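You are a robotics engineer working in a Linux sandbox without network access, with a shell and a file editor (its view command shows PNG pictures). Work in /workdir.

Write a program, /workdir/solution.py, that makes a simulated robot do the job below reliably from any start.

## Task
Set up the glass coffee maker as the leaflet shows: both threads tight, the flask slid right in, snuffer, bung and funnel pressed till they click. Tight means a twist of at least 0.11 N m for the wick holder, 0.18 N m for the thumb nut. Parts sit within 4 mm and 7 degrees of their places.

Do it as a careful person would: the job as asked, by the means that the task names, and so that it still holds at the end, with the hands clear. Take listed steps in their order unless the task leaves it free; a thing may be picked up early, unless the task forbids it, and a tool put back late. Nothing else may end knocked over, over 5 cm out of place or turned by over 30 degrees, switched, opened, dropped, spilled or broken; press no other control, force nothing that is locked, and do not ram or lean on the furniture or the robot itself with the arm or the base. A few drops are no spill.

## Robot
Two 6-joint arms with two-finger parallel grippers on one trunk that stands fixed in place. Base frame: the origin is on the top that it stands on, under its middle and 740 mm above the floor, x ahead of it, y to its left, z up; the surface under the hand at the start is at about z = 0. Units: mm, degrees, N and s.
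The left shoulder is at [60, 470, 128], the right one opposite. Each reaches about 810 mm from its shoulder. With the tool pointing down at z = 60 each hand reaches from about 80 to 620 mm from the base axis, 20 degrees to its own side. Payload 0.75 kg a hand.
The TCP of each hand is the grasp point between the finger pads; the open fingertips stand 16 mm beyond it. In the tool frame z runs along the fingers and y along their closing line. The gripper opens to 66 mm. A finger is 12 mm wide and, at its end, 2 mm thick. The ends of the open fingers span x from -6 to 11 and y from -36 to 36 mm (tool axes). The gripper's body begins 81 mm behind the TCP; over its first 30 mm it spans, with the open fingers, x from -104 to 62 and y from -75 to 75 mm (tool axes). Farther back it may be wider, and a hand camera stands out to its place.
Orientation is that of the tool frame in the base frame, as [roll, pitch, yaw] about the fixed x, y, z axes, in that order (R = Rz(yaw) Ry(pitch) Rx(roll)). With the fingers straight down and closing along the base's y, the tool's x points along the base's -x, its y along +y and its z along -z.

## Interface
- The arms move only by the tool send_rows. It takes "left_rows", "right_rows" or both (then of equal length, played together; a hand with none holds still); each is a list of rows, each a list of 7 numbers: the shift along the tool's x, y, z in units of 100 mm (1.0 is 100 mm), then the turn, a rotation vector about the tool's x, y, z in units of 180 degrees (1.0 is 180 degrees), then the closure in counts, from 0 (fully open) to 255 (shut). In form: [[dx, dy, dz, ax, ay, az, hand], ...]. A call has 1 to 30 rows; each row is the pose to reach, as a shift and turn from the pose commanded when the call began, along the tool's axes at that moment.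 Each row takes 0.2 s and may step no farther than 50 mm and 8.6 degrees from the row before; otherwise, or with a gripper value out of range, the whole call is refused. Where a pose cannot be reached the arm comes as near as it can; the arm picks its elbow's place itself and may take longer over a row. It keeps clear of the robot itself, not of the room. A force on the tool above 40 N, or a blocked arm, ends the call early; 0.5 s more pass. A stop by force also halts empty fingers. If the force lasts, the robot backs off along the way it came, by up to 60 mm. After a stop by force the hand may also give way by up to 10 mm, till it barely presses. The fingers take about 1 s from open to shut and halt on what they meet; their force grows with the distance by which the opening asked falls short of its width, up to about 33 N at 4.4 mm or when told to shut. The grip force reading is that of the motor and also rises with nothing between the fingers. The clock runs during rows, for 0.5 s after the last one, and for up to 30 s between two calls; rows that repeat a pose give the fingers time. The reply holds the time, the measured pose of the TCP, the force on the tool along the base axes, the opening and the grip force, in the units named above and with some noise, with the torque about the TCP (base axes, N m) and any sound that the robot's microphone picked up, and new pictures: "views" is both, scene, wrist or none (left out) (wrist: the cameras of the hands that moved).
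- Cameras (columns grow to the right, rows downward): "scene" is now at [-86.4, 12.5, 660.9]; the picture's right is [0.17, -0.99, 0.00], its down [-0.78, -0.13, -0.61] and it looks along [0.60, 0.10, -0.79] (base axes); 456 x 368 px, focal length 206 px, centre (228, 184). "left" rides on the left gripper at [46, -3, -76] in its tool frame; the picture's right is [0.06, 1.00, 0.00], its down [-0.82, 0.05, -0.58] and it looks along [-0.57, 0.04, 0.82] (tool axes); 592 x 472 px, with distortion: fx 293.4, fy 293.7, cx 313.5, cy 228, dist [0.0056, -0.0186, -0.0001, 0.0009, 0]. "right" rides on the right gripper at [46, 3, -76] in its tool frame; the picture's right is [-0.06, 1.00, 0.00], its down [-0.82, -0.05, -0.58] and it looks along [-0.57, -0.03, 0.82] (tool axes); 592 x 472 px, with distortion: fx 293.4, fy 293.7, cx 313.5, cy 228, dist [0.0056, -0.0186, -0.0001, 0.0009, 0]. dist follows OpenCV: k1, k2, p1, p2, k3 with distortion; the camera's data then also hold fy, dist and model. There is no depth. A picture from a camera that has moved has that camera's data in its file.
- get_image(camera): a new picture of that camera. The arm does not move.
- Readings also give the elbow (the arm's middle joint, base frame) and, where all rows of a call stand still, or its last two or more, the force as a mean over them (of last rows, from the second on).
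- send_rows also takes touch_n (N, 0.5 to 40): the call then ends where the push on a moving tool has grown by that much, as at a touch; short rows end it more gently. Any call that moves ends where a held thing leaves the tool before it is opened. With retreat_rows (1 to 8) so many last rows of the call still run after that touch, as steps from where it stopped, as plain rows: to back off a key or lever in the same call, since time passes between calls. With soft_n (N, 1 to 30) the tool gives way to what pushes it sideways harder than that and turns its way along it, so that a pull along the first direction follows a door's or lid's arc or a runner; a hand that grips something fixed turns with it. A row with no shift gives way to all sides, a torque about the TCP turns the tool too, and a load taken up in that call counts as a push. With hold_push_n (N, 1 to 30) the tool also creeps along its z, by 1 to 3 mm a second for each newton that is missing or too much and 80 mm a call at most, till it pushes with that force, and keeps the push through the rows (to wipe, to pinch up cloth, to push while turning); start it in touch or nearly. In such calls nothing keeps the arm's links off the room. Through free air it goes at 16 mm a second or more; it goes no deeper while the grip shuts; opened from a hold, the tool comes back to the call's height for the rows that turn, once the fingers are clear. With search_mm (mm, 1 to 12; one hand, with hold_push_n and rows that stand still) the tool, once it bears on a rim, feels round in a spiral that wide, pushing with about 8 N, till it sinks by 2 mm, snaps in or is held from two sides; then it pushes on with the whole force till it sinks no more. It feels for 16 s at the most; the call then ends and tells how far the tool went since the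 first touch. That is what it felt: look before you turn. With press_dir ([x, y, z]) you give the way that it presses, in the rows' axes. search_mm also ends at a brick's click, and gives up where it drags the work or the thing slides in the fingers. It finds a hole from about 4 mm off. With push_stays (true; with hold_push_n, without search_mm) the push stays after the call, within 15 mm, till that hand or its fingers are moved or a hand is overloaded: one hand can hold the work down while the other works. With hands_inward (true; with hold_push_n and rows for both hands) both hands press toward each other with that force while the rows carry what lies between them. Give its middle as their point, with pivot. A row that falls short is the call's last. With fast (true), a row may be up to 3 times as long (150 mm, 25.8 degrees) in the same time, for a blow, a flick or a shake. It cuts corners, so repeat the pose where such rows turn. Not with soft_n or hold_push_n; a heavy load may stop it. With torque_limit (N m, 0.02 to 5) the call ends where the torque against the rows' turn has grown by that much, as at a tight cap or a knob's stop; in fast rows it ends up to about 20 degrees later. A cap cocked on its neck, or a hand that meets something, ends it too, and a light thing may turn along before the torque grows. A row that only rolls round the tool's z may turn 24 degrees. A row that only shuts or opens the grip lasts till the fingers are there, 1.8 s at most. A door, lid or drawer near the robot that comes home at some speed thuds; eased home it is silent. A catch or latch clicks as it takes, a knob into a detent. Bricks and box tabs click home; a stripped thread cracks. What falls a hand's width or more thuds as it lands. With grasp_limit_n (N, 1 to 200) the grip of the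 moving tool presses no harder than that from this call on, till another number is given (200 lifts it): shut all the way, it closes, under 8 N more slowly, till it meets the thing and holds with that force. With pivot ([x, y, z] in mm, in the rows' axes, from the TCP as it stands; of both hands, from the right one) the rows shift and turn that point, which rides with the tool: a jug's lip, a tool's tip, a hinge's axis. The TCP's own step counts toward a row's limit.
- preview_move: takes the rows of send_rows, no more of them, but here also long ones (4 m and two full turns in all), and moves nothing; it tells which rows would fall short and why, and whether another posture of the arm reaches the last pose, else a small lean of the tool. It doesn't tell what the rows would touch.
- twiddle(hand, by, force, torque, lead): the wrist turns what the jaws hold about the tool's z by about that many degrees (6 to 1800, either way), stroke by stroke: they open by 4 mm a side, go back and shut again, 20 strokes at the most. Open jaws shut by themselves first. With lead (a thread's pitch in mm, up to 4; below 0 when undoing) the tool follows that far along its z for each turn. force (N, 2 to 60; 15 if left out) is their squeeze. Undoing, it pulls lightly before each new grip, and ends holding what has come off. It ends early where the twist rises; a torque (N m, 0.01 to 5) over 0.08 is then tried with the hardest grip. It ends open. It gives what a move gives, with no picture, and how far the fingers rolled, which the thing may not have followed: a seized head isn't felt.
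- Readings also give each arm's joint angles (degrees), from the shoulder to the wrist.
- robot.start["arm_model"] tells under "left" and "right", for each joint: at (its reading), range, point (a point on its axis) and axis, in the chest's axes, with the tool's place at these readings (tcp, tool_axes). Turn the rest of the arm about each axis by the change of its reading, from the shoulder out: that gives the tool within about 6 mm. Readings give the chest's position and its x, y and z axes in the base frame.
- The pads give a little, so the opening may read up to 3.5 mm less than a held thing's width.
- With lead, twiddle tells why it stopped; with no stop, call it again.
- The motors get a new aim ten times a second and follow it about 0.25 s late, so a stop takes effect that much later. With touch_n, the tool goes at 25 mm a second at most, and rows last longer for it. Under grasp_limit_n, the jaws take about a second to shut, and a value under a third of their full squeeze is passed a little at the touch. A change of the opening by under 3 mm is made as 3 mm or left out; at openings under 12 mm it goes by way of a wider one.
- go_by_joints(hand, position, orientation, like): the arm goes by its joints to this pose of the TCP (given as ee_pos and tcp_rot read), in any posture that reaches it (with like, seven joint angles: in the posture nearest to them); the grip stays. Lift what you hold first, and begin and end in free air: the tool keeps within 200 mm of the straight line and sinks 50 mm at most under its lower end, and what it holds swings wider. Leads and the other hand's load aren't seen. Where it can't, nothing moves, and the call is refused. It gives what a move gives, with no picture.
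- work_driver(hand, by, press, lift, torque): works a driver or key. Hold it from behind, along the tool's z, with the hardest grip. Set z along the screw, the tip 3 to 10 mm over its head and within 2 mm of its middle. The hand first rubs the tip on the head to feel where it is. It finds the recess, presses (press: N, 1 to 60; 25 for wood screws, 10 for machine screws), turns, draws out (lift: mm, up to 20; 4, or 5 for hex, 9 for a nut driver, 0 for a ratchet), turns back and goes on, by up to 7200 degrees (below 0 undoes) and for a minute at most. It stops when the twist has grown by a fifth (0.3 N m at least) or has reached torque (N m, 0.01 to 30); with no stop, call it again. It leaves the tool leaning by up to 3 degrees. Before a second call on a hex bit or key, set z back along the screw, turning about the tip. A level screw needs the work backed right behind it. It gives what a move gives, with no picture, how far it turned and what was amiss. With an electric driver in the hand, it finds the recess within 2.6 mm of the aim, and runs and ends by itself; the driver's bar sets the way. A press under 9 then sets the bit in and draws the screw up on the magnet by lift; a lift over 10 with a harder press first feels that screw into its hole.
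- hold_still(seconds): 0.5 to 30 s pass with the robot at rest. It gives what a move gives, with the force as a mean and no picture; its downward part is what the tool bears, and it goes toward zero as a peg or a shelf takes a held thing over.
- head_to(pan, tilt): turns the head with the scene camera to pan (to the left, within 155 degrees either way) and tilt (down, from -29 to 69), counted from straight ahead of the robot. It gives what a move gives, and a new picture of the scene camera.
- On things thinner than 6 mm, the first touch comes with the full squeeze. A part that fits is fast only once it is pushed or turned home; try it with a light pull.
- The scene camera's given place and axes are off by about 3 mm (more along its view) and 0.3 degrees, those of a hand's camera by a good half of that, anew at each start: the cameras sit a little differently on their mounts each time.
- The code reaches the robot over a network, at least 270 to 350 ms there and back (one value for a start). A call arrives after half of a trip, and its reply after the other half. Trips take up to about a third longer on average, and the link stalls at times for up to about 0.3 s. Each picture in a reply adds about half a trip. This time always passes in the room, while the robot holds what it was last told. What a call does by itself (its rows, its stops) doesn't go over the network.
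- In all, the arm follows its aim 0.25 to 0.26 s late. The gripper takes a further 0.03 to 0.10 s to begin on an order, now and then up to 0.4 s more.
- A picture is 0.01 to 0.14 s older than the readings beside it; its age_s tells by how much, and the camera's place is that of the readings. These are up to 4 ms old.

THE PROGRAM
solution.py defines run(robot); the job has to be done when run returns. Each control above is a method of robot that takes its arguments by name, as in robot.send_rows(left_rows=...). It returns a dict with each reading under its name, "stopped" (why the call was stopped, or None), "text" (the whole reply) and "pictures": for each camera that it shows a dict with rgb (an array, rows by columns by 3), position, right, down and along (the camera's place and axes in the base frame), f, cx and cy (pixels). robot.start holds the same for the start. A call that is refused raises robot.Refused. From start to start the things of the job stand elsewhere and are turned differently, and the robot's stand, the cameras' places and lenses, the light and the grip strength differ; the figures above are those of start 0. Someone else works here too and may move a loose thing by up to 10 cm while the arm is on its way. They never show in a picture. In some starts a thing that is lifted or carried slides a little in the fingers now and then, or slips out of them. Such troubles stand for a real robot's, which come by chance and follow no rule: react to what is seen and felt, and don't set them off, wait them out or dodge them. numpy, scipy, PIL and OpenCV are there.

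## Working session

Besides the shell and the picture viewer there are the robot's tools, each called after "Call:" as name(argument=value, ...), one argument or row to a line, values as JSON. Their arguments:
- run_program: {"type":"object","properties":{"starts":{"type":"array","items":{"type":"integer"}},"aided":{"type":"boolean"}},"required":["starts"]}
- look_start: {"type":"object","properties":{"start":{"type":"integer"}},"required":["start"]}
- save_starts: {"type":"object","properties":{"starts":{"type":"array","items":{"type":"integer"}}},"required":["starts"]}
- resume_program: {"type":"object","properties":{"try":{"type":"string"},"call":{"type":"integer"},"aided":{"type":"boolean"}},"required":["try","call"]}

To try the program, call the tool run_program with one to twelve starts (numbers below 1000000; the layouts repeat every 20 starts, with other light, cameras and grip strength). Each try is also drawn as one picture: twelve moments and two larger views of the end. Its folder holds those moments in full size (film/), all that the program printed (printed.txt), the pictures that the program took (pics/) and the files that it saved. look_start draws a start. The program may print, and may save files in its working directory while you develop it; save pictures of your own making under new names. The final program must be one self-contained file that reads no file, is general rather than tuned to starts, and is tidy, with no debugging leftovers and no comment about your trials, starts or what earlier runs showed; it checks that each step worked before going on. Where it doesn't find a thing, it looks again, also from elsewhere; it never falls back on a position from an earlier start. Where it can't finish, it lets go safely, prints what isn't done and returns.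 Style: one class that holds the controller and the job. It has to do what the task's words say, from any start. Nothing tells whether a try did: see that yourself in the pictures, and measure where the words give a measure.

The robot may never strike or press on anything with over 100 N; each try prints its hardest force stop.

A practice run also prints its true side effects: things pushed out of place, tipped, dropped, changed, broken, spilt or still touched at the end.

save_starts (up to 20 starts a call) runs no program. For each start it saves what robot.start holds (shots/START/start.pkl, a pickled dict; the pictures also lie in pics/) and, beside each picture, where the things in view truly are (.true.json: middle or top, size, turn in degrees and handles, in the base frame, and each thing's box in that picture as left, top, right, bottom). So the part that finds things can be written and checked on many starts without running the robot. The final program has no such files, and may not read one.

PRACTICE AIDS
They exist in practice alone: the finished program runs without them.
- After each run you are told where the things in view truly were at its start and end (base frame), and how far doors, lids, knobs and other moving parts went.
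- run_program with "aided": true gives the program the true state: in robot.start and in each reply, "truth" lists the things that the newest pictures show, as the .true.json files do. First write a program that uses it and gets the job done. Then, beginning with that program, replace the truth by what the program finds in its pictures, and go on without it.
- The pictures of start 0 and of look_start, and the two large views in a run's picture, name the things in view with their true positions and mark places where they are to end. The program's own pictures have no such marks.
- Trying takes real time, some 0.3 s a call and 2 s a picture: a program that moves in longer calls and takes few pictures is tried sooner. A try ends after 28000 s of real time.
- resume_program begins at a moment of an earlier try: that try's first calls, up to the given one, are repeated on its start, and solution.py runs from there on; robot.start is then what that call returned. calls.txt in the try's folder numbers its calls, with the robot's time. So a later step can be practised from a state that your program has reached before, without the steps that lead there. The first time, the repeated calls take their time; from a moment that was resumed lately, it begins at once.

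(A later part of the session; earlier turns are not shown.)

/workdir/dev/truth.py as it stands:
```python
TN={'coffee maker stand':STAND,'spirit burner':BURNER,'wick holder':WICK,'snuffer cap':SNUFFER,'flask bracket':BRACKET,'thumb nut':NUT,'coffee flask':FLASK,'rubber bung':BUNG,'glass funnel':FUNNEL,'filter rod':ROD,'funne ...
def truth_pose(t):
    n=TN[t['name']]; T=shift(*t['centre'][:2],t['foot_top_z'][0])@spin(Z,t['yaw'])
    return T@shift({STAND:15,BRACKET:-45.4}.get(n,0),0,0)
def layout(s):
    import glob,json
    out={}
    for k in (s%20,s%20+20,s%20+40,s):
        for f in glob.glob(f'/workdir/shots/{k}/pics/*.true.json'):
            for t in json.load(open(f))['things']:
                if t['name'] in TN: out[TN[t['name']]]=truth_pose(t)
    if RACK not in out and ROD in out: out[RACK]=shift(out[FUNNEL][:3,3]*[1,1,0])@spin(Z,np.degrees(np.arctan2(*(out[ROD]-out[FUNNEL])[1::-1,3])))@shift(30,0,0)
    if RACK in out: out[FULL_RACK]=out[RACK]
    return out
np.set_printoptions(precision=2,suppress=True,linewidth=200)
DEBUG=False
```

View /workdir/pics/ends.png

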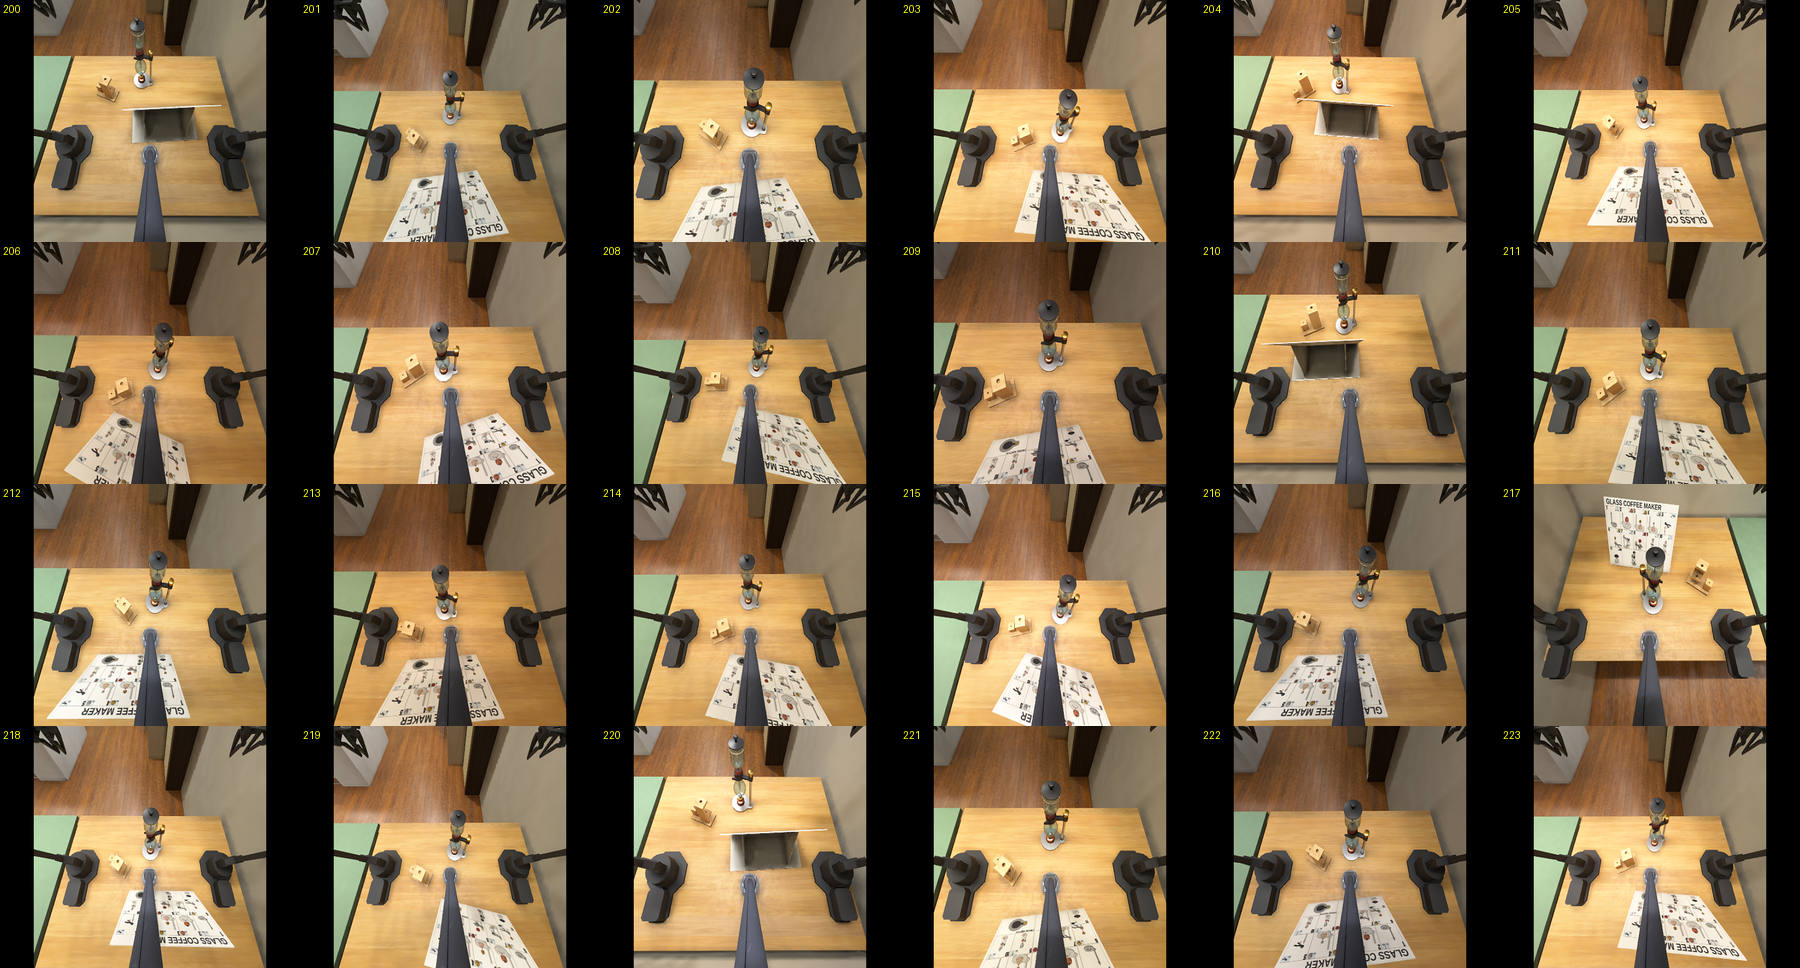

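View /workdir/pics/s216.png

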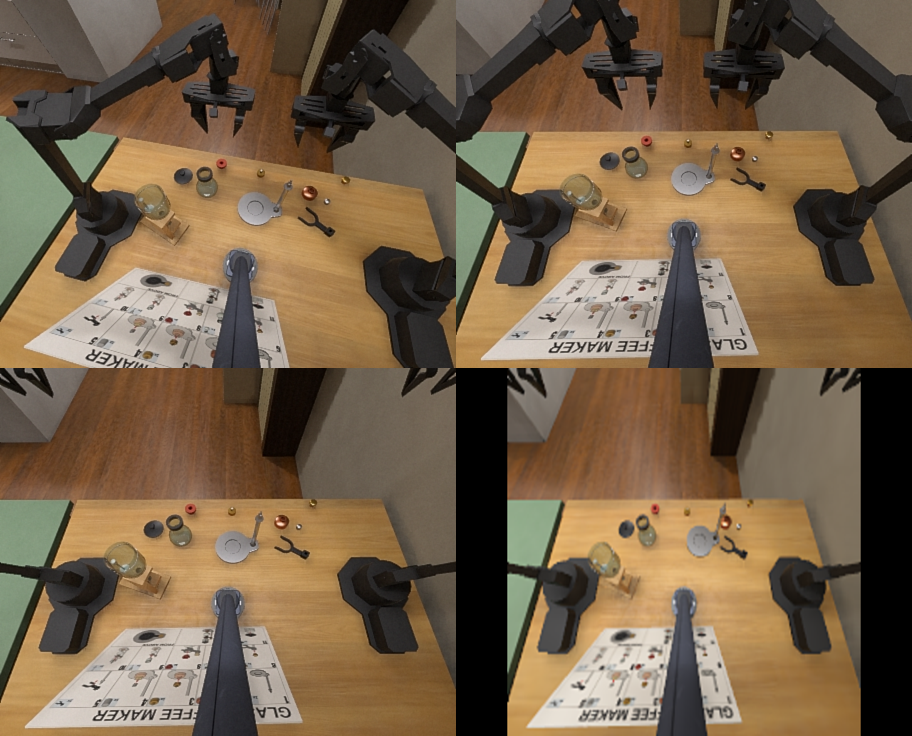

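```bash
cd /workdir && grep -n "    def " solution.py | sed -n 1,200p | awk '{printf "%s ", $1 $3} END {print ""}' | fold -w 200; grep -n "THREAD\|Thread" solution.py; ls dev; cat rs; cat dev/m1.py
```

```text
501:near(colours): 776:__init__(self, 808:put(self, 814:lose(self, 820:loosen(self, 824:forget_drift(self, 832:true_links(self, 837:tool_at(self, 840:solve(self, 846:pose(self, 854:within(self, 857:re
lation(self, 862:attach(self, 869:learn(self, 883:pin(self, 888:known(self, 891:held(self, 894:family(self, 900:view(self, 921:squash(self, 929:neighbours(self, 934:model(self, 946:in_sight(points, 96
1:fit_fingers(self, 971:slip(self, 976:sight(self, 1004:allow_slip(self, 1007:look(self, 1028:survey_table(self, 1053:table_points(self, 1058:shape_of(self, 1062:seats(self, 1067:propped(self, 1072:la
nded(self, 1079:candidates(self, 1100:shortlist(self, 1117:judge(self, 1130:weigh(self, 1140:merit(self, 1147:blot(self, 1156:place(self, 1168:find(self, 1192:read(self, 1202:resync(self, 1207:send(se
lf, 1230:mind_load(self, 1237:grip(self, 1243:orders_for(self, 1253:drive(self, 1266:glide(self, 1270:inch(self, 1288:feed(self, 1293:remaining(): 1309:settle(self, 1315:bearing(self, 1320:press(self,
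 1328:follow(self, 1340:sprout(self, 1353:route(self, 1358:rooms(charted): 1364:clear(starts, 1399:limbs(self, 1406:riders(self, 1412:clearance(self, 1442:trouble(self, 1455:go_to_best(self, 1471:park
(self, 1479:peer(self, 1495:overlook(self, 1503:haunts(self, 1518:seek(self, 1539:take_stock(self): 1547:survey(self, 1559:calibrate(self, 1568:seat_of(self, 1575:misfit(self, 1580:sits(self, 1584:aim
(self, 1588:disturb(self): 1593:confirm(self, 1602:check_load(self, 1608:placings(self, 1618:pick_gap(self, 1621:pickings(self, 1630:fittings(self, 1637:foreseeing(self, 1647:go_over(self, 1661:prospe
cts(self, 1672:set_down(self, 1689:lower(self, 1699:shut_on(self, 1705:pick(self, 1726:bring_near(self, 1738:bring_up(self, 1748:fetch(self, 1763:doubt_at_nose(self, 1770:watch(self, 1783:check_room(s
elf, 1790:line_up(self, 1813:way_in(self, 1822:slide_in(self, 1832:level_with(self, 1836:press_home(self, 1848:push_in(self, 1872:insert(self, 1893:back_out(self, 1899:install(self, 1924:settle_in(sel
f, 1931:widest_stroke(self, 1951:footholds(self, 1960:hold_stand(self, 1970:twist(self, 1975:swing(self, 1982:turn_wick(self, 1997:turn_nut(self, 2014:screw(self, 2060:withdraw(self): 2073:retire(self
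, 2079:persist(self, 2098:work(self): 
624:# gripped, and the light push under which it goes in. Threaded parts are given as resting on the start of the thread.
641:Thread = namedtuple("Thread", "run pitch twist push rise")
642:THREADS = {WICK: Thread(720, 2, 0.13, 8, 2), NUT: Thread(2160, 1, 0.27, 3, 0)}
791:        self.turned, self.tightness = dict.fromkeys(THREADS, 0), dict.fromkeys(THREADS, 0)
1571:        if name in THREADS:
1572:            seat = seat @ shift(-UP * THREADS[name].pitch * min(self.turned[name], THREADS[name].run) / 360)
1938:                grasps = shift(THREADS[name].rise * UP) @ grasp_of(name, azimuth + np.arange(175, -180, -5), tilt)
1987:        thread, tool, span = THREADS[WICK], self.pose(hand), 5 * (len(grasps) - 1)
1999:        thread, tool, span, angle = THREADS[NUT], self.pose(hand), 5 * (len(grasps) - 1), 0
2034:        limit = max(self.turned[name], THREADS[name].run) + 540
2035:        while self.tightness[name] < THREADS[name].twist:
2104:            steps += [(self.install, name)] + [(self.screw, name)] * (name in THREADS)
R.pkl
an1.py
an2.py
an3.py
an4.py
an5.py
base0.py
bp.py
cal.pkl
cal0.py
cal1.py
cands.pkl
ck.py
col.pkl
col.py
col2.py
dev
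e1.py
e10.py
e11.py
e12.py
e13.py
e14.py
e15.py
e16.py
e2.py
e3.py
e4.py
e5.py
e6.py
e7.py
e8.py
e9.py
ed.py
fake.py
fo.py
fo1.py
harness.py
idx.py
kin.py
kin0.py
lay.py
m1.py
m2.py
m3.py
m4.py
m5.py
mot0.py
off.py
ov.py
phys0.py
pics
plot.py
runs
sc.py
sc1.py
sc2.py
sc3.py
sc4.py
show.py
t1.py
t10.py
t11.py
t12.py
t13.py
t14.py
t15.py
t16.py
t17.py
t18.py
t19.py
t2.py
t20.py
t21.py
t22.py
t23.py
t24.py
t25.py
t26.py
t27.py
t28.py
t29.py
t3.py
t30.py
t31.py
t32.py
t33.py
t34.py
t35.py
t36.py
t37.py
t38.py
t39.py
t4.py
t40.py
t41.py
t42.py
t43.py
t44.py
t45.py
t46.py
t47.py
t48.py
t49.py
t5.py
t50.py
t51.py
t52.py
t53.py
t54.py
t55.py
t56.py
t57.py
t58.py
t59.py
t6.py
t60.py
t61.py
t62.py
t63.py
t7.py
t70.py
t8.py
t9.py
truth.py
tsurvey.py
v.py
v2.py
vis0.py
zoom.py
#!/bin/sh
# rs RUN CALL : build solution.py with that checkpoint inside
sh mk.sh ${3:-m1}; python3 - $1 $2 <<'P'
import sys,pickle,base64,zlib
c=pickle.load(open(f'runs/{sys.argv[1]}/ck_{sys.argv[2]}.pkl','rb')); s=pickle.load(open('shots/1/start.pkl','rb'))
for p in s['pictures'].values(): p['rgb']=None
c['start']=s
open('solution.py','a').write(f"\nimport zlib,base64\nCK=zlib.decompress(base64.b64decode({base64.b64encode(zlib.compress(pickle.dumps(c)))!r}))\n")
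P
rm -f log.txt looks.pkl sends.pkl

def run(robot):
    j=make(robot)
    try: j.work()
    except SystemExit: pass
    except RuntimeError as e: print(e)
    except Exception: print(traceback.format_exc(limit=-2))
    print(f'end t{j.robot.clock:.0f} wall {time.time()-T0:.0f} cpu {time.process_time():.0f}')
```

```bash
cd /workdir && cat src/d_task.py
```

```text
# --------------------------------------------------------------- the task

# What a part goes on, its pose there, how far above that it begins to enter, the height and width at which it is
# gripped, and the light push under which it goes in. Threaded parts are given as resting on the start of the thread.
Step = namedtuple("Step", "base seat entry grip width push")
STEPS = {
    BURNER: Step(STAND, shift(0, 0, 6), 6, 17, 52, 3),
    WICK: Step(BURNER, shift(0, 0, 30.5), 5.5, 12.5, 30.6, 3),
    SNUFFER: Step(WICK, shift(0, 0, 14.8), 12.2, 13, 18, 3),
    BRACKET: Step(STAND, POST @ shift(0, 0, 176), 31, 12, 23.2, 4),
    NUT: Step(STAND, POST @ shift(0, 0, 201.7), 5.3, 16, 27.6, 3),
    FLASK: Step(BRACKET, shift(72, 0, -100), 4, 121.5, 51.8, 1.5),
    BUNG: Step(FLASK, shift(0, 0, 113.7), 12.3, 25, 42, 3),
    FUNNEL: Step(BUNG, shift(0, 0, -88.3), 112, 212, 2.5, 3),
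    ROD: Step(FUNNEL, shift(0, 0, 90), 127, 110, 13, 1),
    LID: Step(FUNNEL, shift(0, 0, 211.7), 5.5, 28, 20.4, 1),
}
CLICKING = {SNUFFER: 24, BUNG: 28, FUNNEL: 30}

# Degrees till a thread seats, mm a turn, the twist to reach, the push while turning and how much higher to grip for it.
Thread = namedtuple("Thread", "run pitch twist push rise")
THREADS = {WICK: Thread(720, 2, 0.13, 8, 2), NUT: Thread(2160, 1, 0.27, 3, 0)}
NUT_STIFFNESS = 0.013

# How far things may give way, along and about their own axes, when something is fitted onto them.
PLAY = {STAND: (2, 2, 0, 0, 0, 1.5), BURNER: (0.7, 0.7, 0, 0, 0, 0), BRACKET: (0.2, 0.2, 0, 0.3, 0.5, 0.7),
        FLASK: (1.5, 1.5, 0.2, 1, 1, 0)}
RIM, NECK, FLASK_LIFT = 32.5, 105, 24

# The leans at which parts come to rest on the table; they are put down at the first.
LEANS = {BURNER: (0, 90, 137, 180), WICK: (0, 90, 134), SNUFFER: (0, 90, 180), BRACKET: (0, 174), NUT: (0, 70, 180),
         FLASK: (0, 99), BUNG: (0, 66, 180), FUNNEL: (80,), ROD: (98,), LID: (0, 140)}
Kind = namedtuple("Kind", "tilt drawback poses")
NECK_GRASPS = {BRACKET: (shift(29, 0, -1.5), 0, 180), FLASK: (shift(0, 0, -30), 90, 120)}  # with the range of tilts
TILTS = (-150, -135, -120, -90, -45, -30, -20, -10, 0, 10, 20, 30, 40, 45, 50, 55, 60, 90, 120, 135, 150, 180)
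TABLE_TILTS = (-40, 55)
DETOUR = 300


def resting(name, poses):
    """Poses of a thing, raised or lowered till it touches the table."""
    return shift(np.multiply.outer(-carry(poses, SKINS[name])[..., 2].min(-1), UP)) @ poses


def at_rest(name, pose, slack):
    """Whether a part lies on the table by itself, within this many mm."""
    return abs((resting(name, pose) - pose)[2, 3]) < slack and np.abs(LEANS[name] - lean_of(pose)).min() < 0.5


def off_table(poses):
    """Tool poses, raised as far as keeps the fingers off the table."""
    balls = finger_balls(0)
    lowest = (carry(poses, balls[:, :3])[..., 2] - balls[:, 3]).min(-1)
    return shift(np.multiply.outer(np.maximum(2.5 - lowest, 0), UP)) @ poses


def approach(name):
    """A part's way to its seat, as offsets from there; it is lined up at the second and let go by the last."""
    if name == FLASK:
        return np.array([(85, 0, 4), (55, 0, 4), (-1.5, 0, 4), (-1.5, 0, -1.5)])
    entry = STEPS[name].entry
    return np.outer([entry + (25 if entry < 100 else 15), entry + 4, 24 if name == ROD else -1.5], UP)


def least_gap(name):
    return max(0.6 * STEPS[name].width, 1)


def loose_gap(name):
    return max(STEPS[name].width + 11, 24)


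def wide_gap(name):
    return min(STEPS[name].width + 24, WIDEST)


def lift_of(name):
    return shift(UP * (FLASK_LIFT if name == FLASK else max(40, STEPS[name].entry + 13)))


def backed(pose, mm):
    """A tool pose drawn back and up."""
    return shift(np.multiply.outer(mm, UP / 2)) @ pose @ shift(np.multiply.outer(mm, -UP / 2))


def nose(name):
    """The point of a part that has to find its way in."""
    return UP * NECK * (name == FLASK)


def grasp_of(name, heading, tilt, aside=0):
    """The tool's pose in a part's frame; the pads rise with the tilt, so that the fingers reach no lower."""
    angle = np.radians(np.abs(tilt))
    ahead, rise = (tilt / 5 - 3, (tilt - 45) / 3) if name == FUNNEL else (0, 8 * np.cos(angle) + 6 * np.sin(angle) - 8)
    return spin(Z, heading) @ hand_pose((ahead, aside, STEPS[name].grip + max(rise, 0)), 0, tilt)


def grasps_of(name, pitch=15):
    """Kinds of grasp: the tilt, the drawback for fitting, and the tool's poses that differ by a turn about the part."""
    headings = np.arange(0, 360, pitch)
    if name == FUNNEL:
        return [Kind(tilt, abs(tilt - 45) / 2, grasp_of(name, headings, tilt, aside))
                for tilt in range(40, 61, 5) for aside in (-RIM, RIM)]
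    kinds = [Kind(tilt, max(tilt / 4, -tilt / 2) if abs(tilt) <= 60 else np.inf, grasp_of(name, turn, tilt))
             for tilt in TILTS for turn in ([[0], [180]] if name == BRACKET else [headings])]
    if name in NECK_GRASPS:
        neck, least, most = NECK_GRASPS[name]
        kinds += [Kind(tilt, np.inf, neck @ poses) for tilt, _, poses in kinds if least <= abs(tilt) <= most]
    return kinds


def lean_down(name, tilt):
    """The lean nearest to its first at which a part that is gripped with this tilt can be put on the table."""
    lean = tilt - np.clip(tilt - LEANS[name][0], *TABLE_TILTS)
    return np.where((name == FLASK) & (np.abs(lean) > 12), np.sign(lean) * LEANS[FLASK][1], lean)  # lest it topple
```

```bash
cd /workdir && sed -n 1185,1330p solution.py
```

```text
            self.blot(view, self.family(name))
            finds = [(other, self.judge(view, self.shape_of(other), at, 1)[0], at) if norm((at - pose)[:2, 3]) < 250
                     else (other, sureness, at) for other, sureness, at in finds if other != name]
        return found

    # ------------------------------------------------------------- moving

    def read(self, reply):
        self.reply = reply
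        self.heard += "".join(line for line in reply["text"].splitlines() if "heard" in line)
        for hand in HANDS:
            pose = shift(reply[hand + "_ee_pos"])
            pose[:3, :3] = Rotation.from_euler("xyz", reply[hand + "_tcp_rot"], degrees=True).as_matrix()
            joints = inverse(self.shoulder[hand], pose)
            self.forget_drift(hand, joints - self.joints.get(hand, joints))
            self.read_tool[hand], self.joints[hand], self.gap[hand] = pose, joints, reply[hand + "_finger_gap"]

    def resync(self, hand, trust=1.0):
        """Take the arm to be at rest and unloaded, so that its reading tells its order."""
        told = self.joints[hand] - SAG * own_weight(self.joints[hand])
        self.order[hand], self.slack[hand] = trust * told + (1 - trust) * self.order[hand], np.zeros(6)

    def send(self, hand, orders, **options):
        """Play joint orders as rows; true if they ran to their end."""
        ends = np.vstack([self.order[hand], orders])
        tools = links(self.shoulder[hand], ends)[:, 6]
        steps = six_of(inv(tools[:-1]) @ tools[1:])
        counts = np.maximum(norm(steps[:, :3]) / 42, norm(steps[:, 3:]) / 7.5).astype(int) + 1
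        orders = np.vstack([np.linspace(a, b, count + 1)[1:] for a, b, count in zip(ends, ends[1:], counts)])
        closure = round(255 * (1 - self.opening[hand] / WIDEST))
        for first in range(0, len(orders), 30):
            batch = np.vstack([self.order[hand], orders[first:first + 30]])
            poses = links(self.shoulder[hand], batch)[:, 6]
            steps = six_of(inv(poses[0]) @ poses[1:]) / np.repeat([100, 180], 3)
            rows = [[*step, closure] for step in steps.tolist()]
            self.read(self.robot.send_rows(**{hand + "_rows": rows}, **options))
            self.order[hand] = batch[-1]
            halted = self.reply["stopped"] or "out of reach" in self.reply["text"]
            if halted:
                self.resync(hand)
            self.mind_load(hand)
            if halted:
                return False
        return True

    def mind_load(self, hand):
        """Notice when a part has left the fingers."""
        name = self.held(hand)
        if name and (self.gap[hand] < least_gap(name) or "left the tool" in self.reply["text"]):
            self.lose(name)
            raise RuntimeError(f"the {name} slipped out of the fingers")

    def grip(self, hand, opening):
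        opening = min(opening, WIDEST)
        if opening != self.opening[hand]:
            self.opening[hand] = opening
            self.send(hand, self.order[hand][None])

    def orders_for(self, hand, path):
        """The orders that make the joints' readings go on from the first of a path despite friction and sag."""
        at, orders = path[0], []
        for joints, drag in zip(path[1:], friction(path[1:])):
            moving = np.abs(joints - at) > 0.04
            self.slack[hand] = np.where(moving, drag * np.sign(joints - at), self.slack[hand])
            at = np.where(moving, joints, at)
            orders.append(at + self.slack[hand])
        return np.array(orders) - SAG * own_weight(path[1:])

    def drive(self, hand, path):
        """Follow a path of joint readings through free air, and ease off at its end so that the arm does not creep."""
        orders = self.orders_for(hand, np.vstack([self.joints[hand], path]))
        if not self.send(hand, np.vstack([orders, orders[[-1, -1, -1]], orders[-1] - self.slack[hand]])):
            self.bumped = bool(self.reply["stopped"])
            raise RuntimeError(f"the {hand} arm was stopped: {self.reply['stopped'] or 'out of reach'}")
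        if norm((self.tool_at(hand, path[-1]) - self.pose(hand))[:3, 3]) > 14:
            self.bumped = True
            self.send(hand, orders[::-1][:14].repeat(2, 0))
            self.resync(hand)
            raise RuntimeError(f"the {hand} arm met something on its way and has backed off")
        self.resync(hand, 0.6)

    def glide(self, hand, goal, step=8.0):
        """Go straight to a pose."""
        self.drive(hand, self.solve(hand, line(self.pose(hand), goal, step, 3)))

    def inch(self, hand, goal, tip, force=None):
        """Take a short step, in which stiff joints with little to do leave it to the wrist to place the tip.

        With a force the tip may bear on something; without, what the step misses by is made up for in the next.
        """
        joints, frames = self.joints[hand], self.true_links(hand, self.joints[hand])
        origin, axes = np.hsplit(twists(frames), 2)
        effects = np.hstack([np.radians(origin + np.cross(axes, moved(frames[6], tip))), axes]).T
        turn = self.solve(hand, goal) - joints
        busy = np.abs(turn) >= LEAST_TURN
        target = joints + np.linalg.pinv(effects * busy) @ effects @ turn
        self.slack[hand] = self.slack[hand] * busy
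        orders = self.orders_for(hand, np.array([joints, target, target]))
        if not self.send(hand, orders + (0 if force is None else self.bearing(hand, joints, force, tip))):
            raise RuntimeError(f"the {hand} arm was stopped: {self.reply['stopped'] or 'out of reach'}")
        if force is None:
            self.order[hand] = self.order[hand] + 0.4 * (self.joints[hand] - target)

    def feed(self, hand, goal, onward, tip=PAD[:3, 3], push=None, stride=2.4):
        """Steer a point of the tool along a line to its goal, through free air or as far as a push takes it.

        Gives how far it fell short.
        """
        def remaining():
            return (moved(goal, tip) - moved(self.pose(hand), tip)) @ onward

        whole, force, stalls = remaining(), 0, 0
        for _ in range(int(whole / stride) + (3 if push is None else 10)):
            left = remaining()
            if left < 0.9 or stalls == 2:
                break
            step = left / max(round(left / (stride if whole - left < 20 or left < 12 else 6)), 1)
            self.inch(hand, shift((step - left) * onward) @ goal, tip, push and force * onward)
            lag = step - left + remaining()
            if push:
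                stalls = (stalls + 1) * (force == push and step - lag < 0.4)
                force = np.clip(force + 0.8 * lag, 0, push)
        return remaining()

    def settle(self, hand, goal, within=1.2):
        """Bring the pads to a pose that they are near."""
        for _ in range(3):
            if norm((goal @ PAD - self.pose(hand) @ PAD)[:3, 3]) > within:
                self.inch(hand, goal, PAD[:3, 3])

    def bearing(self, hand, joints, force, tip=PAD[:3, 3]):
        """What to add to the joints' orders so that a point of the tool exerts a force."""
        frames = self.true_links(hand, joints)
        return COMPLIANCE * joint_torques(frames, moved(frames[..., 6, :, :], tip), force)

    def press(self, hand, force, tip=PAD[:3, 3], correction=0):
        """Make a point of the tool exert a force from where it is, and no other."""
        joints = self.joints[hand]
        load = self.bearing(hand, joints, force, tip)
        self.slack[hand] = friction(joints) * np.sign(load) * (np.abs(load) > norm(force) / 100)
        order = joints + correction + load + self.slack[hand] - SAG * own_weight(joints)
        self.send(hand, np.linspace(self.order[hand], order, 4)[[1, 2, 3, 3]])

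    def follow(self, hand, way):
        """Go along a charted way, slowly at both ends."""
        dense = np.vstack([way[:1]] + [np.linspace(a, b, 41)[1:] for a, b in zip(way, way[1:])])
```

```bash
cd /workdir && sed -n 1830,2114p solution.py; cat dev/harness.py
```

```text
        return True

    def level_with(self, hand, pose):
        """A pose raised or lowered to the tool's present height."""
        return shift(UP * (self.pose(hand) - pose)[2, 3]) @ pose

    def press_home(self, hand, name):
        """Press a part into its seat, harder and harder till it clicks, while the hand is kept on its line."""
        start, correction = self.pose(hand), 0
        aim = moved(self.pose(FLASK), nose(FLASK)) - (start @ PAD)[:3, 3]  # so that the flask does not tip in the fork
        way = unit(aim) if name == FUNNEL else -UP
        for force in range(4, CLICKING[name] + 1, 2):
            strayed = self.solve(hand, self.level_with(hand, start)) - self.joints[hand]
            correction += 0.7 * strayed
            self.press(hand, force * way, correction=strayed + correction)
            if self.heard.count("snap") - self.heard.count("pop") > list(CLICKING).index(name):
                break  # one that had popped out beneath it has clicked anew as well

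    def push_in(self, name):
        """Push the flask back to the end of the fork with shut fingers, if it has crept out."""
        if self.misfit(name)[0][0] < 1:
            return
        headings, tilts = np.mgrid[100:261:10, 40:71:5].reshape(2, -1)
        touches = STEPS[name].seat @ hand_pose((26, 0, 119), headings, tilts) @ inv(PAD)
        out = shift(self.misfit(name)[0][0] + 12, 0, 0)
        poses = self.pose(BRACKET) @ np.stack([backed(out @ touches, 30), out @ touches, touches], 1)
        costs = {hand: self.trouble(hand, poses, riders=finger_balls(0), ignore=[name], partner=[])
                 + np.abs(headings - 180) / 20 for hand in HANDS}
        hand = min(HANDS, key=lambda hand: costs[hand].min() + self.daring * self.random.normal())
        self.park(OTHER[hand])
        self.grip(hand, 0)
        touch = touches[self.go_to_best(hand, poses[:, 0], costs[hand])]
        self.look(hand)
        for pose in (out @ touch, touch, touch, out @ touch, backed(out @ touch, 30)):
            self.glide(hand, self.pose(BRACKET) @ pose, 3)
        self.disturb()
        self.loosen(name, (out[0, 3] / 2, 0, 0, 0, 0, 0), inv(self.within(BRACKET, name)))
        self.grip(hand, WIDEST)
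        if name not in self.look(hand).seen or not self.sits(name):
            raise RuntimeError(f"the {name} does not go right in")
        self.settle_in(name)

    def insert(self, hand, name):
        """Fit a held part into its seat; gives the hands whose cameras see it there.

        Where it catches, it is drawn back, looked at from another side and tried a little off the mark.
        """
        for attempt in range(6):
            cameras = self.line_up(hand, name)
            self.check_room(hand, name, approach(name)[1:])
            entered = self.slide_in(hand, name, moved(spin(Z, 137 * attempt), (1.4 * (attempt > 1), 0, 0)))
            if entered and name in CLICKING:
                self.press_home(hand, name)
            self.press(hand, np.zeros(3))
            self.disturb()
            self.allow_slip(name, 0.5)
            for camera in cameras:
                self.look(camera)
            if entered and (name in (*CLICKING, ROD) or self.sits(name)):
                return cameras
            self.back_out(hand, name)
        raise RuntimeError(f"the {name} does not go in")

    def back_out(self, hand, name):
        """Draw a held part back along its way in."""
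        gate, back = approach(name)[1], unit(approach(name)[1] - approach(name)[2])
        way = self.pose(STEPS[name].base)[:3, :3] @ back * (8 - self.misfit(name, gate)[0] @ back)
        self.glide(hand, shift(way) @ self.pose(hand), 4)

    def install(self, name):
        """Put a part in its place and see that it stays there."""
        self.seek(name)
        miss = self.misfit(name)[0]
        if name == FLASK and self.parent[name] not in HANDS and abs(miss[2]) < 5 and norm(miss) < 25:
            self.attach(name, BRACKET)  # it hangs in the fork already, from where it is pushed in
            return
        hand = self.fetch(name)
        self.check_load(hand, name, 0.5)
        since = len(self.heard)
        cameras = self.insert(hand, name)
        self.attach(name, STEPS[name].base)
        if name == ROD:  # it drops the last bit and the funnel's throat centres it
            self.put(name, FUNNEL, STEPS[name].seat, (0.5, 0.5, 1, 0.5, 0.5, 0))
        self.grip(hand, loose_gap(name))
        self.glide(hand, backed(self.pose(hand), 35))
        self.disturb()
        self.loosen(name, (1, 1, 1.5, 2, 2, name == BRACKET), shift(nose(name)))
        seen = [thing for camera in cameras for thing in self.look(camera).seen]
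        clicked = self.heard.rfind("snap", since) > self.heard.rfind("pop")
        if not (clicked if name in CLICKING else name in seen and self.sits(name)):
            raise RuntimeError(f"the {name} is not home")
        self.settle_in(name)
        self.park(OTHER[hand])

    def settle_in(self, name):
        """Take in that a part sits in its place."""
        doubts = (0.4, 0.4, 0.3, 0.5, 1.5, 1) if name == BRACKET else (0.4, 0.4, 0.3, 0.5, 0.5, FREE)
        self.pin(name, STEPS[name].base, self.seat_of(name), np.add(PLAY.get(name, 0), doubts))

    # ----------------------------------------------------------- screwing

    def widest_stroke(self, name):
        """The hand that can turn a part farthest in one go, and its poses in the part's frame along that stroke."""
        strokes = []
        for hand in HANDS:
            azimuth = chart(self.shoulder[hand], self.pose(name))[0] - heading_of(self.pose(name))
            handicap = self.footholds(OTHER[hand], [])[1].min() / 5 if name == NUT else 0
            for tilt in range(-20, 41, 5):
                grasps = shift(THREADS[name].rise * UP) @ grasp_of(name, azimuth + np.arange(175, -180, -5), tilt)
                joints = self.solve(hand, self.pose(name) @ grasps)
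                room = self.clearance(hand, joints, finger_balls(loose_gap(name)), [name], [])
                fine = (joint_room(joints) > 4) & (room.min(1) > 2) & (room[:, :HAND_END].min(1) > 8)
                fine[1:] &= np.abs(np.diff(joints, axis=0)).max(1) < 12
                for first, end in np.flatnonzero(np.diff(np.r_[0, fine, 0])).reshape(-1, 2):
                    spare = max(end - first - 45, 0) // 2
                    worth = end - first - 2 * spare - abs(tilt) - handicap + self.daring * self.random.normal()
                    strokes += [(worth, hand, grasps[first + spare:end - spare])] * int(end - first > 6)
        if not strokes:
            raise RuntimeError(f"neither hand has room to turn the {name}")
        return max(strokes, key=lambda stroke: stroke[0])[1:]

    def footholds(self, hand, partner):
        """Poses in the stand's frame in which shut fingers touch its foot, and their costs."""
        places, headings, tilts = np.mgrid[-90:91:30, -180:180:20, 10:51:10].reshape(3, -1)
        tips = moved(spin(Z, places), (45, 0, 14)) + np.outer(6 * np.sin(np.radians(tilts)), UP)
        touches = hand_pose(tips, headings, tilts) @ inv(PAD)
        poses = self.pose(STAND) @ shift(np.outer([40, 8], UP)) @ touches[:, None]
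        costs = self.trouble(hand, poses, riders=finger_balls(0), partner=partner)
        return touches, costs + np.abs(places) / 30 + np.abs(tilts - 30) / 10

    def hold_stand(self, hand, partner):
        """Press the stand's foot onto the table."""
        self.grip(hand, 0)
        touches, costs = self.footholds(hand, partner)
        touch = touches[self.go_to_best(hand, self.pose(STAND) @ shift(40 * UP) @ touches, costs)]
        self.look(hand)
        self.glide(hand, self.pose(STAND) @ touch, 4)
        for force in (5, 10, 12):
            self.press(hand, -force * UP, 2 * PAD[:3, 3])

    def twist(self, hand):
        """The torque about the upright that the tool's roll joint feels."""
        axis = self.read_tool[hand][:3, 2]
        return axis @ self.reply[hand + "_torque"] / axis[2]

    def swing(self, hand, name, tool, start, end, push=0, **options):
        """Turn the tool clockwise about a part's axis, between two angles from a pose; true if it got there."""
        angles = np.r_[np.linspace(start, end, int(abs(end - start) / 7) + 2), end]
        centre = shift(self.pose(name)[:3, 3])
        path = self.solve(hand, centre @ spin(Z, -angles) @ inv(centre) @ tool)
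        return self.send(hand, self.orders_for(hand, path) + self.bearing(hand, path[1:], -push * UP), **options)

    def turn_wick(self, hand, grasps, idle):
        """One stroke with the gripped wick holder; the burner turns along at a twist that grows with the push.

        Under a hard push the fingers slide down toward the burner, so that is kept for short strokes at the end.
        """
        thread, tool, span = THREADS[WICK], self.pose(hand), 5 * (len(grasps) - 1)
        seated = self.turned[WICK] > thread.run
        push = self.random.uniform(13, 18) if seated else thread.push
        span = min(span, max(thread.run + 30 - self.turned[WICK], 30))
        self.press(hand, -thread.push * UP)
        self.swing(hand, WICK, tool, 0, span, push)
        self.turned[WICK] += span
        if seated and (self.within(WICK, hand) - grasps[0])[2, 3] > -5:
            self.tightness[WICK] += (self.twist(hand) - idle - self.tightness[WICK]) / 2

    def turn_nut(self, hand, grasps, idle):
        """One stroke with the gripped nut, step by step once it nears its seat, so that it is not stripped."""
        thread, tool, span, angle = THREADS[NUT], self.pose(hand), 5 * (len(grasps) - 1), 0
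        self.press(hand, -thread.push * UP)
        while angle < span and self.tightness[NUT] < thread.twist:
            free, twist = thread.run - 120 - self.turned[NUT], self.tightness[NUT]
            step = min(span - angle, max(free, 0.6 * (thread.twist - twist) / NUT_STIFFNESS, 3))
            guard = {"torque_limit": 0.1} if step > 20 else {}
            if not self.swing(hand, NUT, self.level_with(hand, tool), angle, angle + step, thread.push, **guard):
                self.turned[NUT] = max(self.turned[NUT] + 10, thread.run - 120)
                return
            angle += step
            self.turned[NUT] += step
            expected = twist + NUT_STIFFNESS * step * (twist > 0.08 and not guard)
            felt = self.twist(hand) - idle
            self.tightness[NUT] = min((expected + felt) / 2, felt + 0.03)

    def screw(self, name):
        """Turn a part down its thread, stroke by stroke, till it is tight."""
        self.seek(name)
        if self.parent[name] != STEPS[name].base:
            self.turned[name] = self.tightness[name] = 0
            self.install(name)
        hand, grasps = self.widest_stroke(name)
        stroke, gap = {WICK: self.turn_wick, NUT: self.turn_nut}[name], loose_gap(name)
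        self.park(OTHER[hand])
        if name == NUT:  # the post stands at the stand's edge, where a push on the nut would not keep the stand still
            self.hold_stand(OTHER[hand], [self.joints[hand], *self.solve(hand, self.pose(name) @ grasps[::6])])
        self.grip(hand, gap)
        middle = len(grasps) // 2
        self.go_to_best(hand, backed(self.pose(name) @ grasps[[middle]], 35), np.zeros(1))
        self.confirm(hand, name)
        self.glide(hand, self.pose(name) @ grasps[middle], 5)
        tool, idle = self.pose(hand), []
        for angle in range(0, 15, 3):
            self.swing(hand, name, tool, angle, angle + 3)
            idle.append(self.twist(hand))
        limit = max(self.turned[name], THREADS[name].run) + 540
        while self.tightness[name] < THREADS[name].twist:
            if self.turned[name] > limit:
                raise RuntimeError(f"the {name} does not get tight")
            turned = (heading_of(self.pose(name) @ grasps[0]) - heading_of(self.pose(hand)) + 30) % 360 - 30
            self.swing(hand, name, self.pose(name) @ grasps[0], turned, 0)
            self.press(hand, np.zeros(3))
            self.resync(hand)
            self.look(hand)
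            self.shut_on(hand, name, grasps[0])
            stroke(hand, grasps, np.mean(idle))
            self.press(hand, np.zeros(3))
            self.grip(hand, gap)
            self.disturb()
            self.base[name][2, 3] = self.seat_of(name)[2, 3]
        self.glide(hand, backed(self.pose(hand), 35))
        self.loosen(name, (0.5, 0.5, 2, 1, 1, 0))
        if name == NUT:  # it has drawn the bracket level
            self.loosen(BRACKET, (0, 0, 0.3, 1, 2, 1.5))
        self.look(hand)
        if not self.sits(name):
            raise RuntimeError(f"the {name} is not screwed down")
        self.settle_in(name)

    # ------------------------------------------------------------ the job

    def withdraw(self):
        """Let go of whatever is not being carried, and back away from what is close."""
        for hand in HANDS:
            name = self.held(hand)
            if self.clearance(hand, self.joints[hand][None]).min() > 8:
                continue
            self.press(hand, np.zeros(3))
            if not name:
                self.grip(hand, max(self.opening[hand], self.gap[hand] + 15))
                self.glide(hand, backed(self.pose(hand), 35))
            elif norm(self.misfit(name)[0][:2]) < 8 + norm(approach(name)[1, :2]):
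                self.back_out(hand, name)

    def retire(self, hand):
        """Leave a hand empty and out of the way."""
        if self.held(hand):
            self.set_down(hand, self.held(hand))
        self.park(hand)

    def persist(self, action, subject):
        """Try a step till it works, each time more freely; false if it never does."""
        for daring in (0, 3, 3, 6, 9, 3, 6, 9, 12, 6, 15, 20):
            self.daring = daring
            try:
                if self.bumped:
                    self.take_stock()
                action(subject)
                return True
            except self.mishaps as mishap:
                print(f"{action.__name__} ({subject}): {mishap}")
                loose = action in (self.install, self.bring_near) and self.parent[subject] not in HANDS
                if loose and (subject in self.tumbled or daring >= 6):
                    self.lost.add(subject)
            finally:
                with suppress(*self.mishaps):
                    self.withdraw()
        return False

    def work(self):
        """Go through the leaflet's steps in their order, as far as they succeed."""
        steps = [(self.survey, "scene"), (self.calibrate, STAND)]
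        steps += [(self.seek, name) for name in (RACK, FLASK, *STEPS)]
        for name in STEPS:
            steps += [(self.bring_near, later) for later in (NUT, BUNG, LID) if name == BRACKET]
            steps += [(self.install, name)] + [(self.screw, name)] * (name in THREADS)
            steps += [(self.push_in, FLASK)] * (name in (FLASK, BUNG, FUNNEL, ROD, LID))
        while steps and self.persist(*steps[0]):
            del steps[0]
        steps += [(self.retire, hand) for hand in HANDS if not self.persist(self.retire, hand)]
        undone = dict.fromkeys(f"{action.__name__} ({subject})" for action, subject in steps)
        print("Not done: " + ", ".join(undone) if undone else "The coffee maker is set up.")


def run(robot):
    CoffeeMakerJob(robot).work()


import pickle, time, os, sys, copy, traceback, resource, glob
exec(open('/workdir/dev/truth.py').read())
KEYS=('parent','base','bias','doubt','joints','gap','opening','table','leaflet','wood','read_tool','order','slack','shoulder','lost','tumbled','sides','rear','turned','tightness','daring','heard','bumped','vain_searches')
LOG=open('log.txt','w')
def log(*a): print(*a,file=LOG,flush=True)
class Proxy:
    def __init__(s,robot,calls=0): s.robot=robot; s.calls=calls; s.start=robot.start; s.Refused=robot.Refused; s.truth={}; s.clock=robot.start.get('clock',0); s.take(robot.start)
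    def take(s,r):
        for t in r.get('truth') or []:
            if t['name'] in TN: s.truth[TN[t['name']]]=t
    def __getattr__(s,name):
        def call(**a):
            st=[f.name for f in traceback.extract_stack()[:-1] if f.name not in ('call','run','work','persist','<module>','send','view','step','ease','_run_code','_run_module_as_main','go_to_best','follow')][-4:]
            try: r=getattr(s.robot,name)(**a)
            except s.Refused as e: log('  REFUSED',name,e); raise
            s.calls+=1; s.take(r); s.clock=r.get('clock',s.clock)
            odd=[l[:230] for l in r['text'].split('\n') if l and not l.startswith(('left_','right_','clock','chest','head','truth','left joints','right joints','taken'))]
            if name!='get_image':
                h='left' if 'left_rows' in a else 'right' if 'right_rows' in a else s.__dict__.get('hand','left'); s.hand=h
                log(f"{s.calls} t{s.clock:.0f} {'/'.join(st)} {h[0]} n{len(a.get(h+'_rows',[]))} p{np.array(r[h+'_ee_pos'])} F{np.array(r[h+'_force'])} T{np.array(r[h+'_torque'])} g{r[h+'_finger_gap']}",*['\n   ~ '+o for o in odd])
            return r
        return call
FITS=[]; _snap=snap
def snap(view,model,pose,prior,spread):
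    f=_snap(view,model,pose,prior,spread); FITS.append((f,model,prior,spread)); del FITS[:-3]; return f
class Dev(CoffeeMakerJob):
    nlook=0
    def state(self): return copy.deepcopy({k:getattr(self,k) for k in KEYS})
    def view(self,camera,picture=None):
        r=self.robot.get_image(camera=camera); p=r['pictures'][camera]; self.nlook+=1
        pickle.dump(dict(camera=camera,picture={**p,'rgb':cv2.imencode('.png',p['rgb'])[1]},state=self.state(),truth=r.get('truth'),call=self.robot.calls),LOOKS); LOOKS.flush()
        log(f"{self.robot.calls} LOOK {self.nlook-1} {camera}",'/'.join([f.name for f in traceback.extract_stack()[:-1] if f.name not in('look','step','run','work','persist')][-3:]))
        return CoffeeMakerJob.view(self,camera,p)
    def err(self,n):
        t=self.robot.truth.get(n)
        if t is None: return ''
        c=moved(self.pose(n),(SKINS[n].min(0)+SKINS[n].max(0))/2*[n in ANGULAR,0,1])
        return f"err{(c-t['centre']).round(1)} tilt {lean_of(self.pose(n)):.1f}/{t['tilt']}"+(f" yaw {wrap(heading_of(self.pose(n))-t['yaw']):.1f}" if n in ANGULAR else '')
    def sight(self,view,name):
        FITS.clear(); ok=CoffeeMakerJob.sight(self,view,name); best=None
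        for i,c in enumerate(FITS):
            if c[0].shown>=24 and (not best or c[0].fit>1.15*best[0].fit): best=(*c,i)
        if best:
            f,m,prior,spread,sl=best; e=evidence(view,m,f.pose[None])[0]; d=six_of(inv(prior)@f.pose)
            log(f"      {name:13s}{'ok' if ok else 'NO'} n{f.shown} fit{f.fit:.2f} ev{e:.0f} chi{d@np.linalg.solve(spread,d):.0f} d{norm(f.pose[:3,3]):.0f} mv{d.round(1)}"+f" SLID{sl}"*(sl>0),self.err(name))
        return ok
    def find(self,view):
        lost=set(self.lost); f=CoffeeMakerJob.find(self,view)
        if lost: log('      lost',sorted(lost),'found',f)
        return f
    def misfit(self,name,offset=np.zeros(3)):
        m=CoffeeMakerJob.misfit(self,name,offset); log('      misfit',name,m[0],f"lean {m[1]:.1f} doubt {norm(self.doubt_at_nose(name)):.2f}"); return m
    def send(self,hand,orders,**o):
        rec=dict(hand=hand,o0=self.order[hand].copy(),orders=np.array(orders),q0=self.joints[hand].copy(),slack=self.slack[hand].copy(),held=self.held(hand),by=[f.name for f in traceback.extract_stack()[-4:-1]])
        try: return CoffeeMakerJob.send(self,hand,orders,**o)
        finally: pickle.dump({**rec,'q1':self.joints[hand],'F':self.reply[hand+'_force'],'T':self.reply[hand+'_torque'],'call':self.robot.calls,'stopped':self.reply['stopped']},SENDS); SENDS.flush()
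    def twist(self,hand):
        t=CoffeeMakerJob.twist(self,hand); log(f'      twist {t:.3f}',*[round(v) for v in self.turned.values()]); return t
    def go_to_best(self,h,p,c):
        t=time.process_time(); b=CoffeeMakerJob.go_to_best(self,h,p,c); log(f"      went {h} chart{chart(self.shoulder[h],p[b]).round()} cost {c[b]:.0f} cpu {time.process_time()-t:.1f}"); return b
    def persist(self,action,name):
        def step(name):
            pickle.dump(dict(state=self.state(),calls=self.robot.calls,clock=self.robot.clock,read=[self.reply[h+'_ee_pos'] for h in HANDS],step=(action.__name__,name),turn=self.random),open(f'ck_{self.robot.calls}.pkl','wb'))
            log(f'=== {action.__name__} {name} call {self.robot.calls} t{self.robot.clock:.0f} wall {time.time()-T0:.0f} cpu {time.process_time():.0f}')
            try: action(name)
            except Exception as e:
                log('!!!',e,[f.name for f in traceback.extract_tb(e.__traceback__)]); print(f'[{self.robot.calls}]',end=' '); raise
        if self.skip:
            if self.skip!=(action.__name__,name): return True
            self.skip=None
        step.__name__=action.__name__; c=self.robot.calls; ok=CoffeeMakerJob.persist(self,step,name)
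        if self.robot.calls>c and action.__name__ in ('install','screw','push_in'): print(f'{name[:4] if action.__name__=="install" else action.__name__}@{c}',end=' ',flush=True)
        if STOP==(action.__name__,name): raise SystemExit
        return ok
    skip=None
LOOKS=open('looks.pkl','wb'); SENDS=open('sends.pkl','wb'); T0=time.time(); STOP=None
def make(robot):
    if robot.start['clock']<1: return Dev(Proxy(robot))
    c=pickle.loads(CK); j=Dev.__new__(Dev); CoffeeMakerJob.__init__(j,SimpleNamespace(start=c['start'],Refused=robot.Refused))
    j.__dict__.update(c['state']); [j.resync(h) for h in HANDS]; j.robot=Proxy(robot,c['calls']); j.reply=robot.start; j.random=c['turn']; j.skip=c['step']; return j
```

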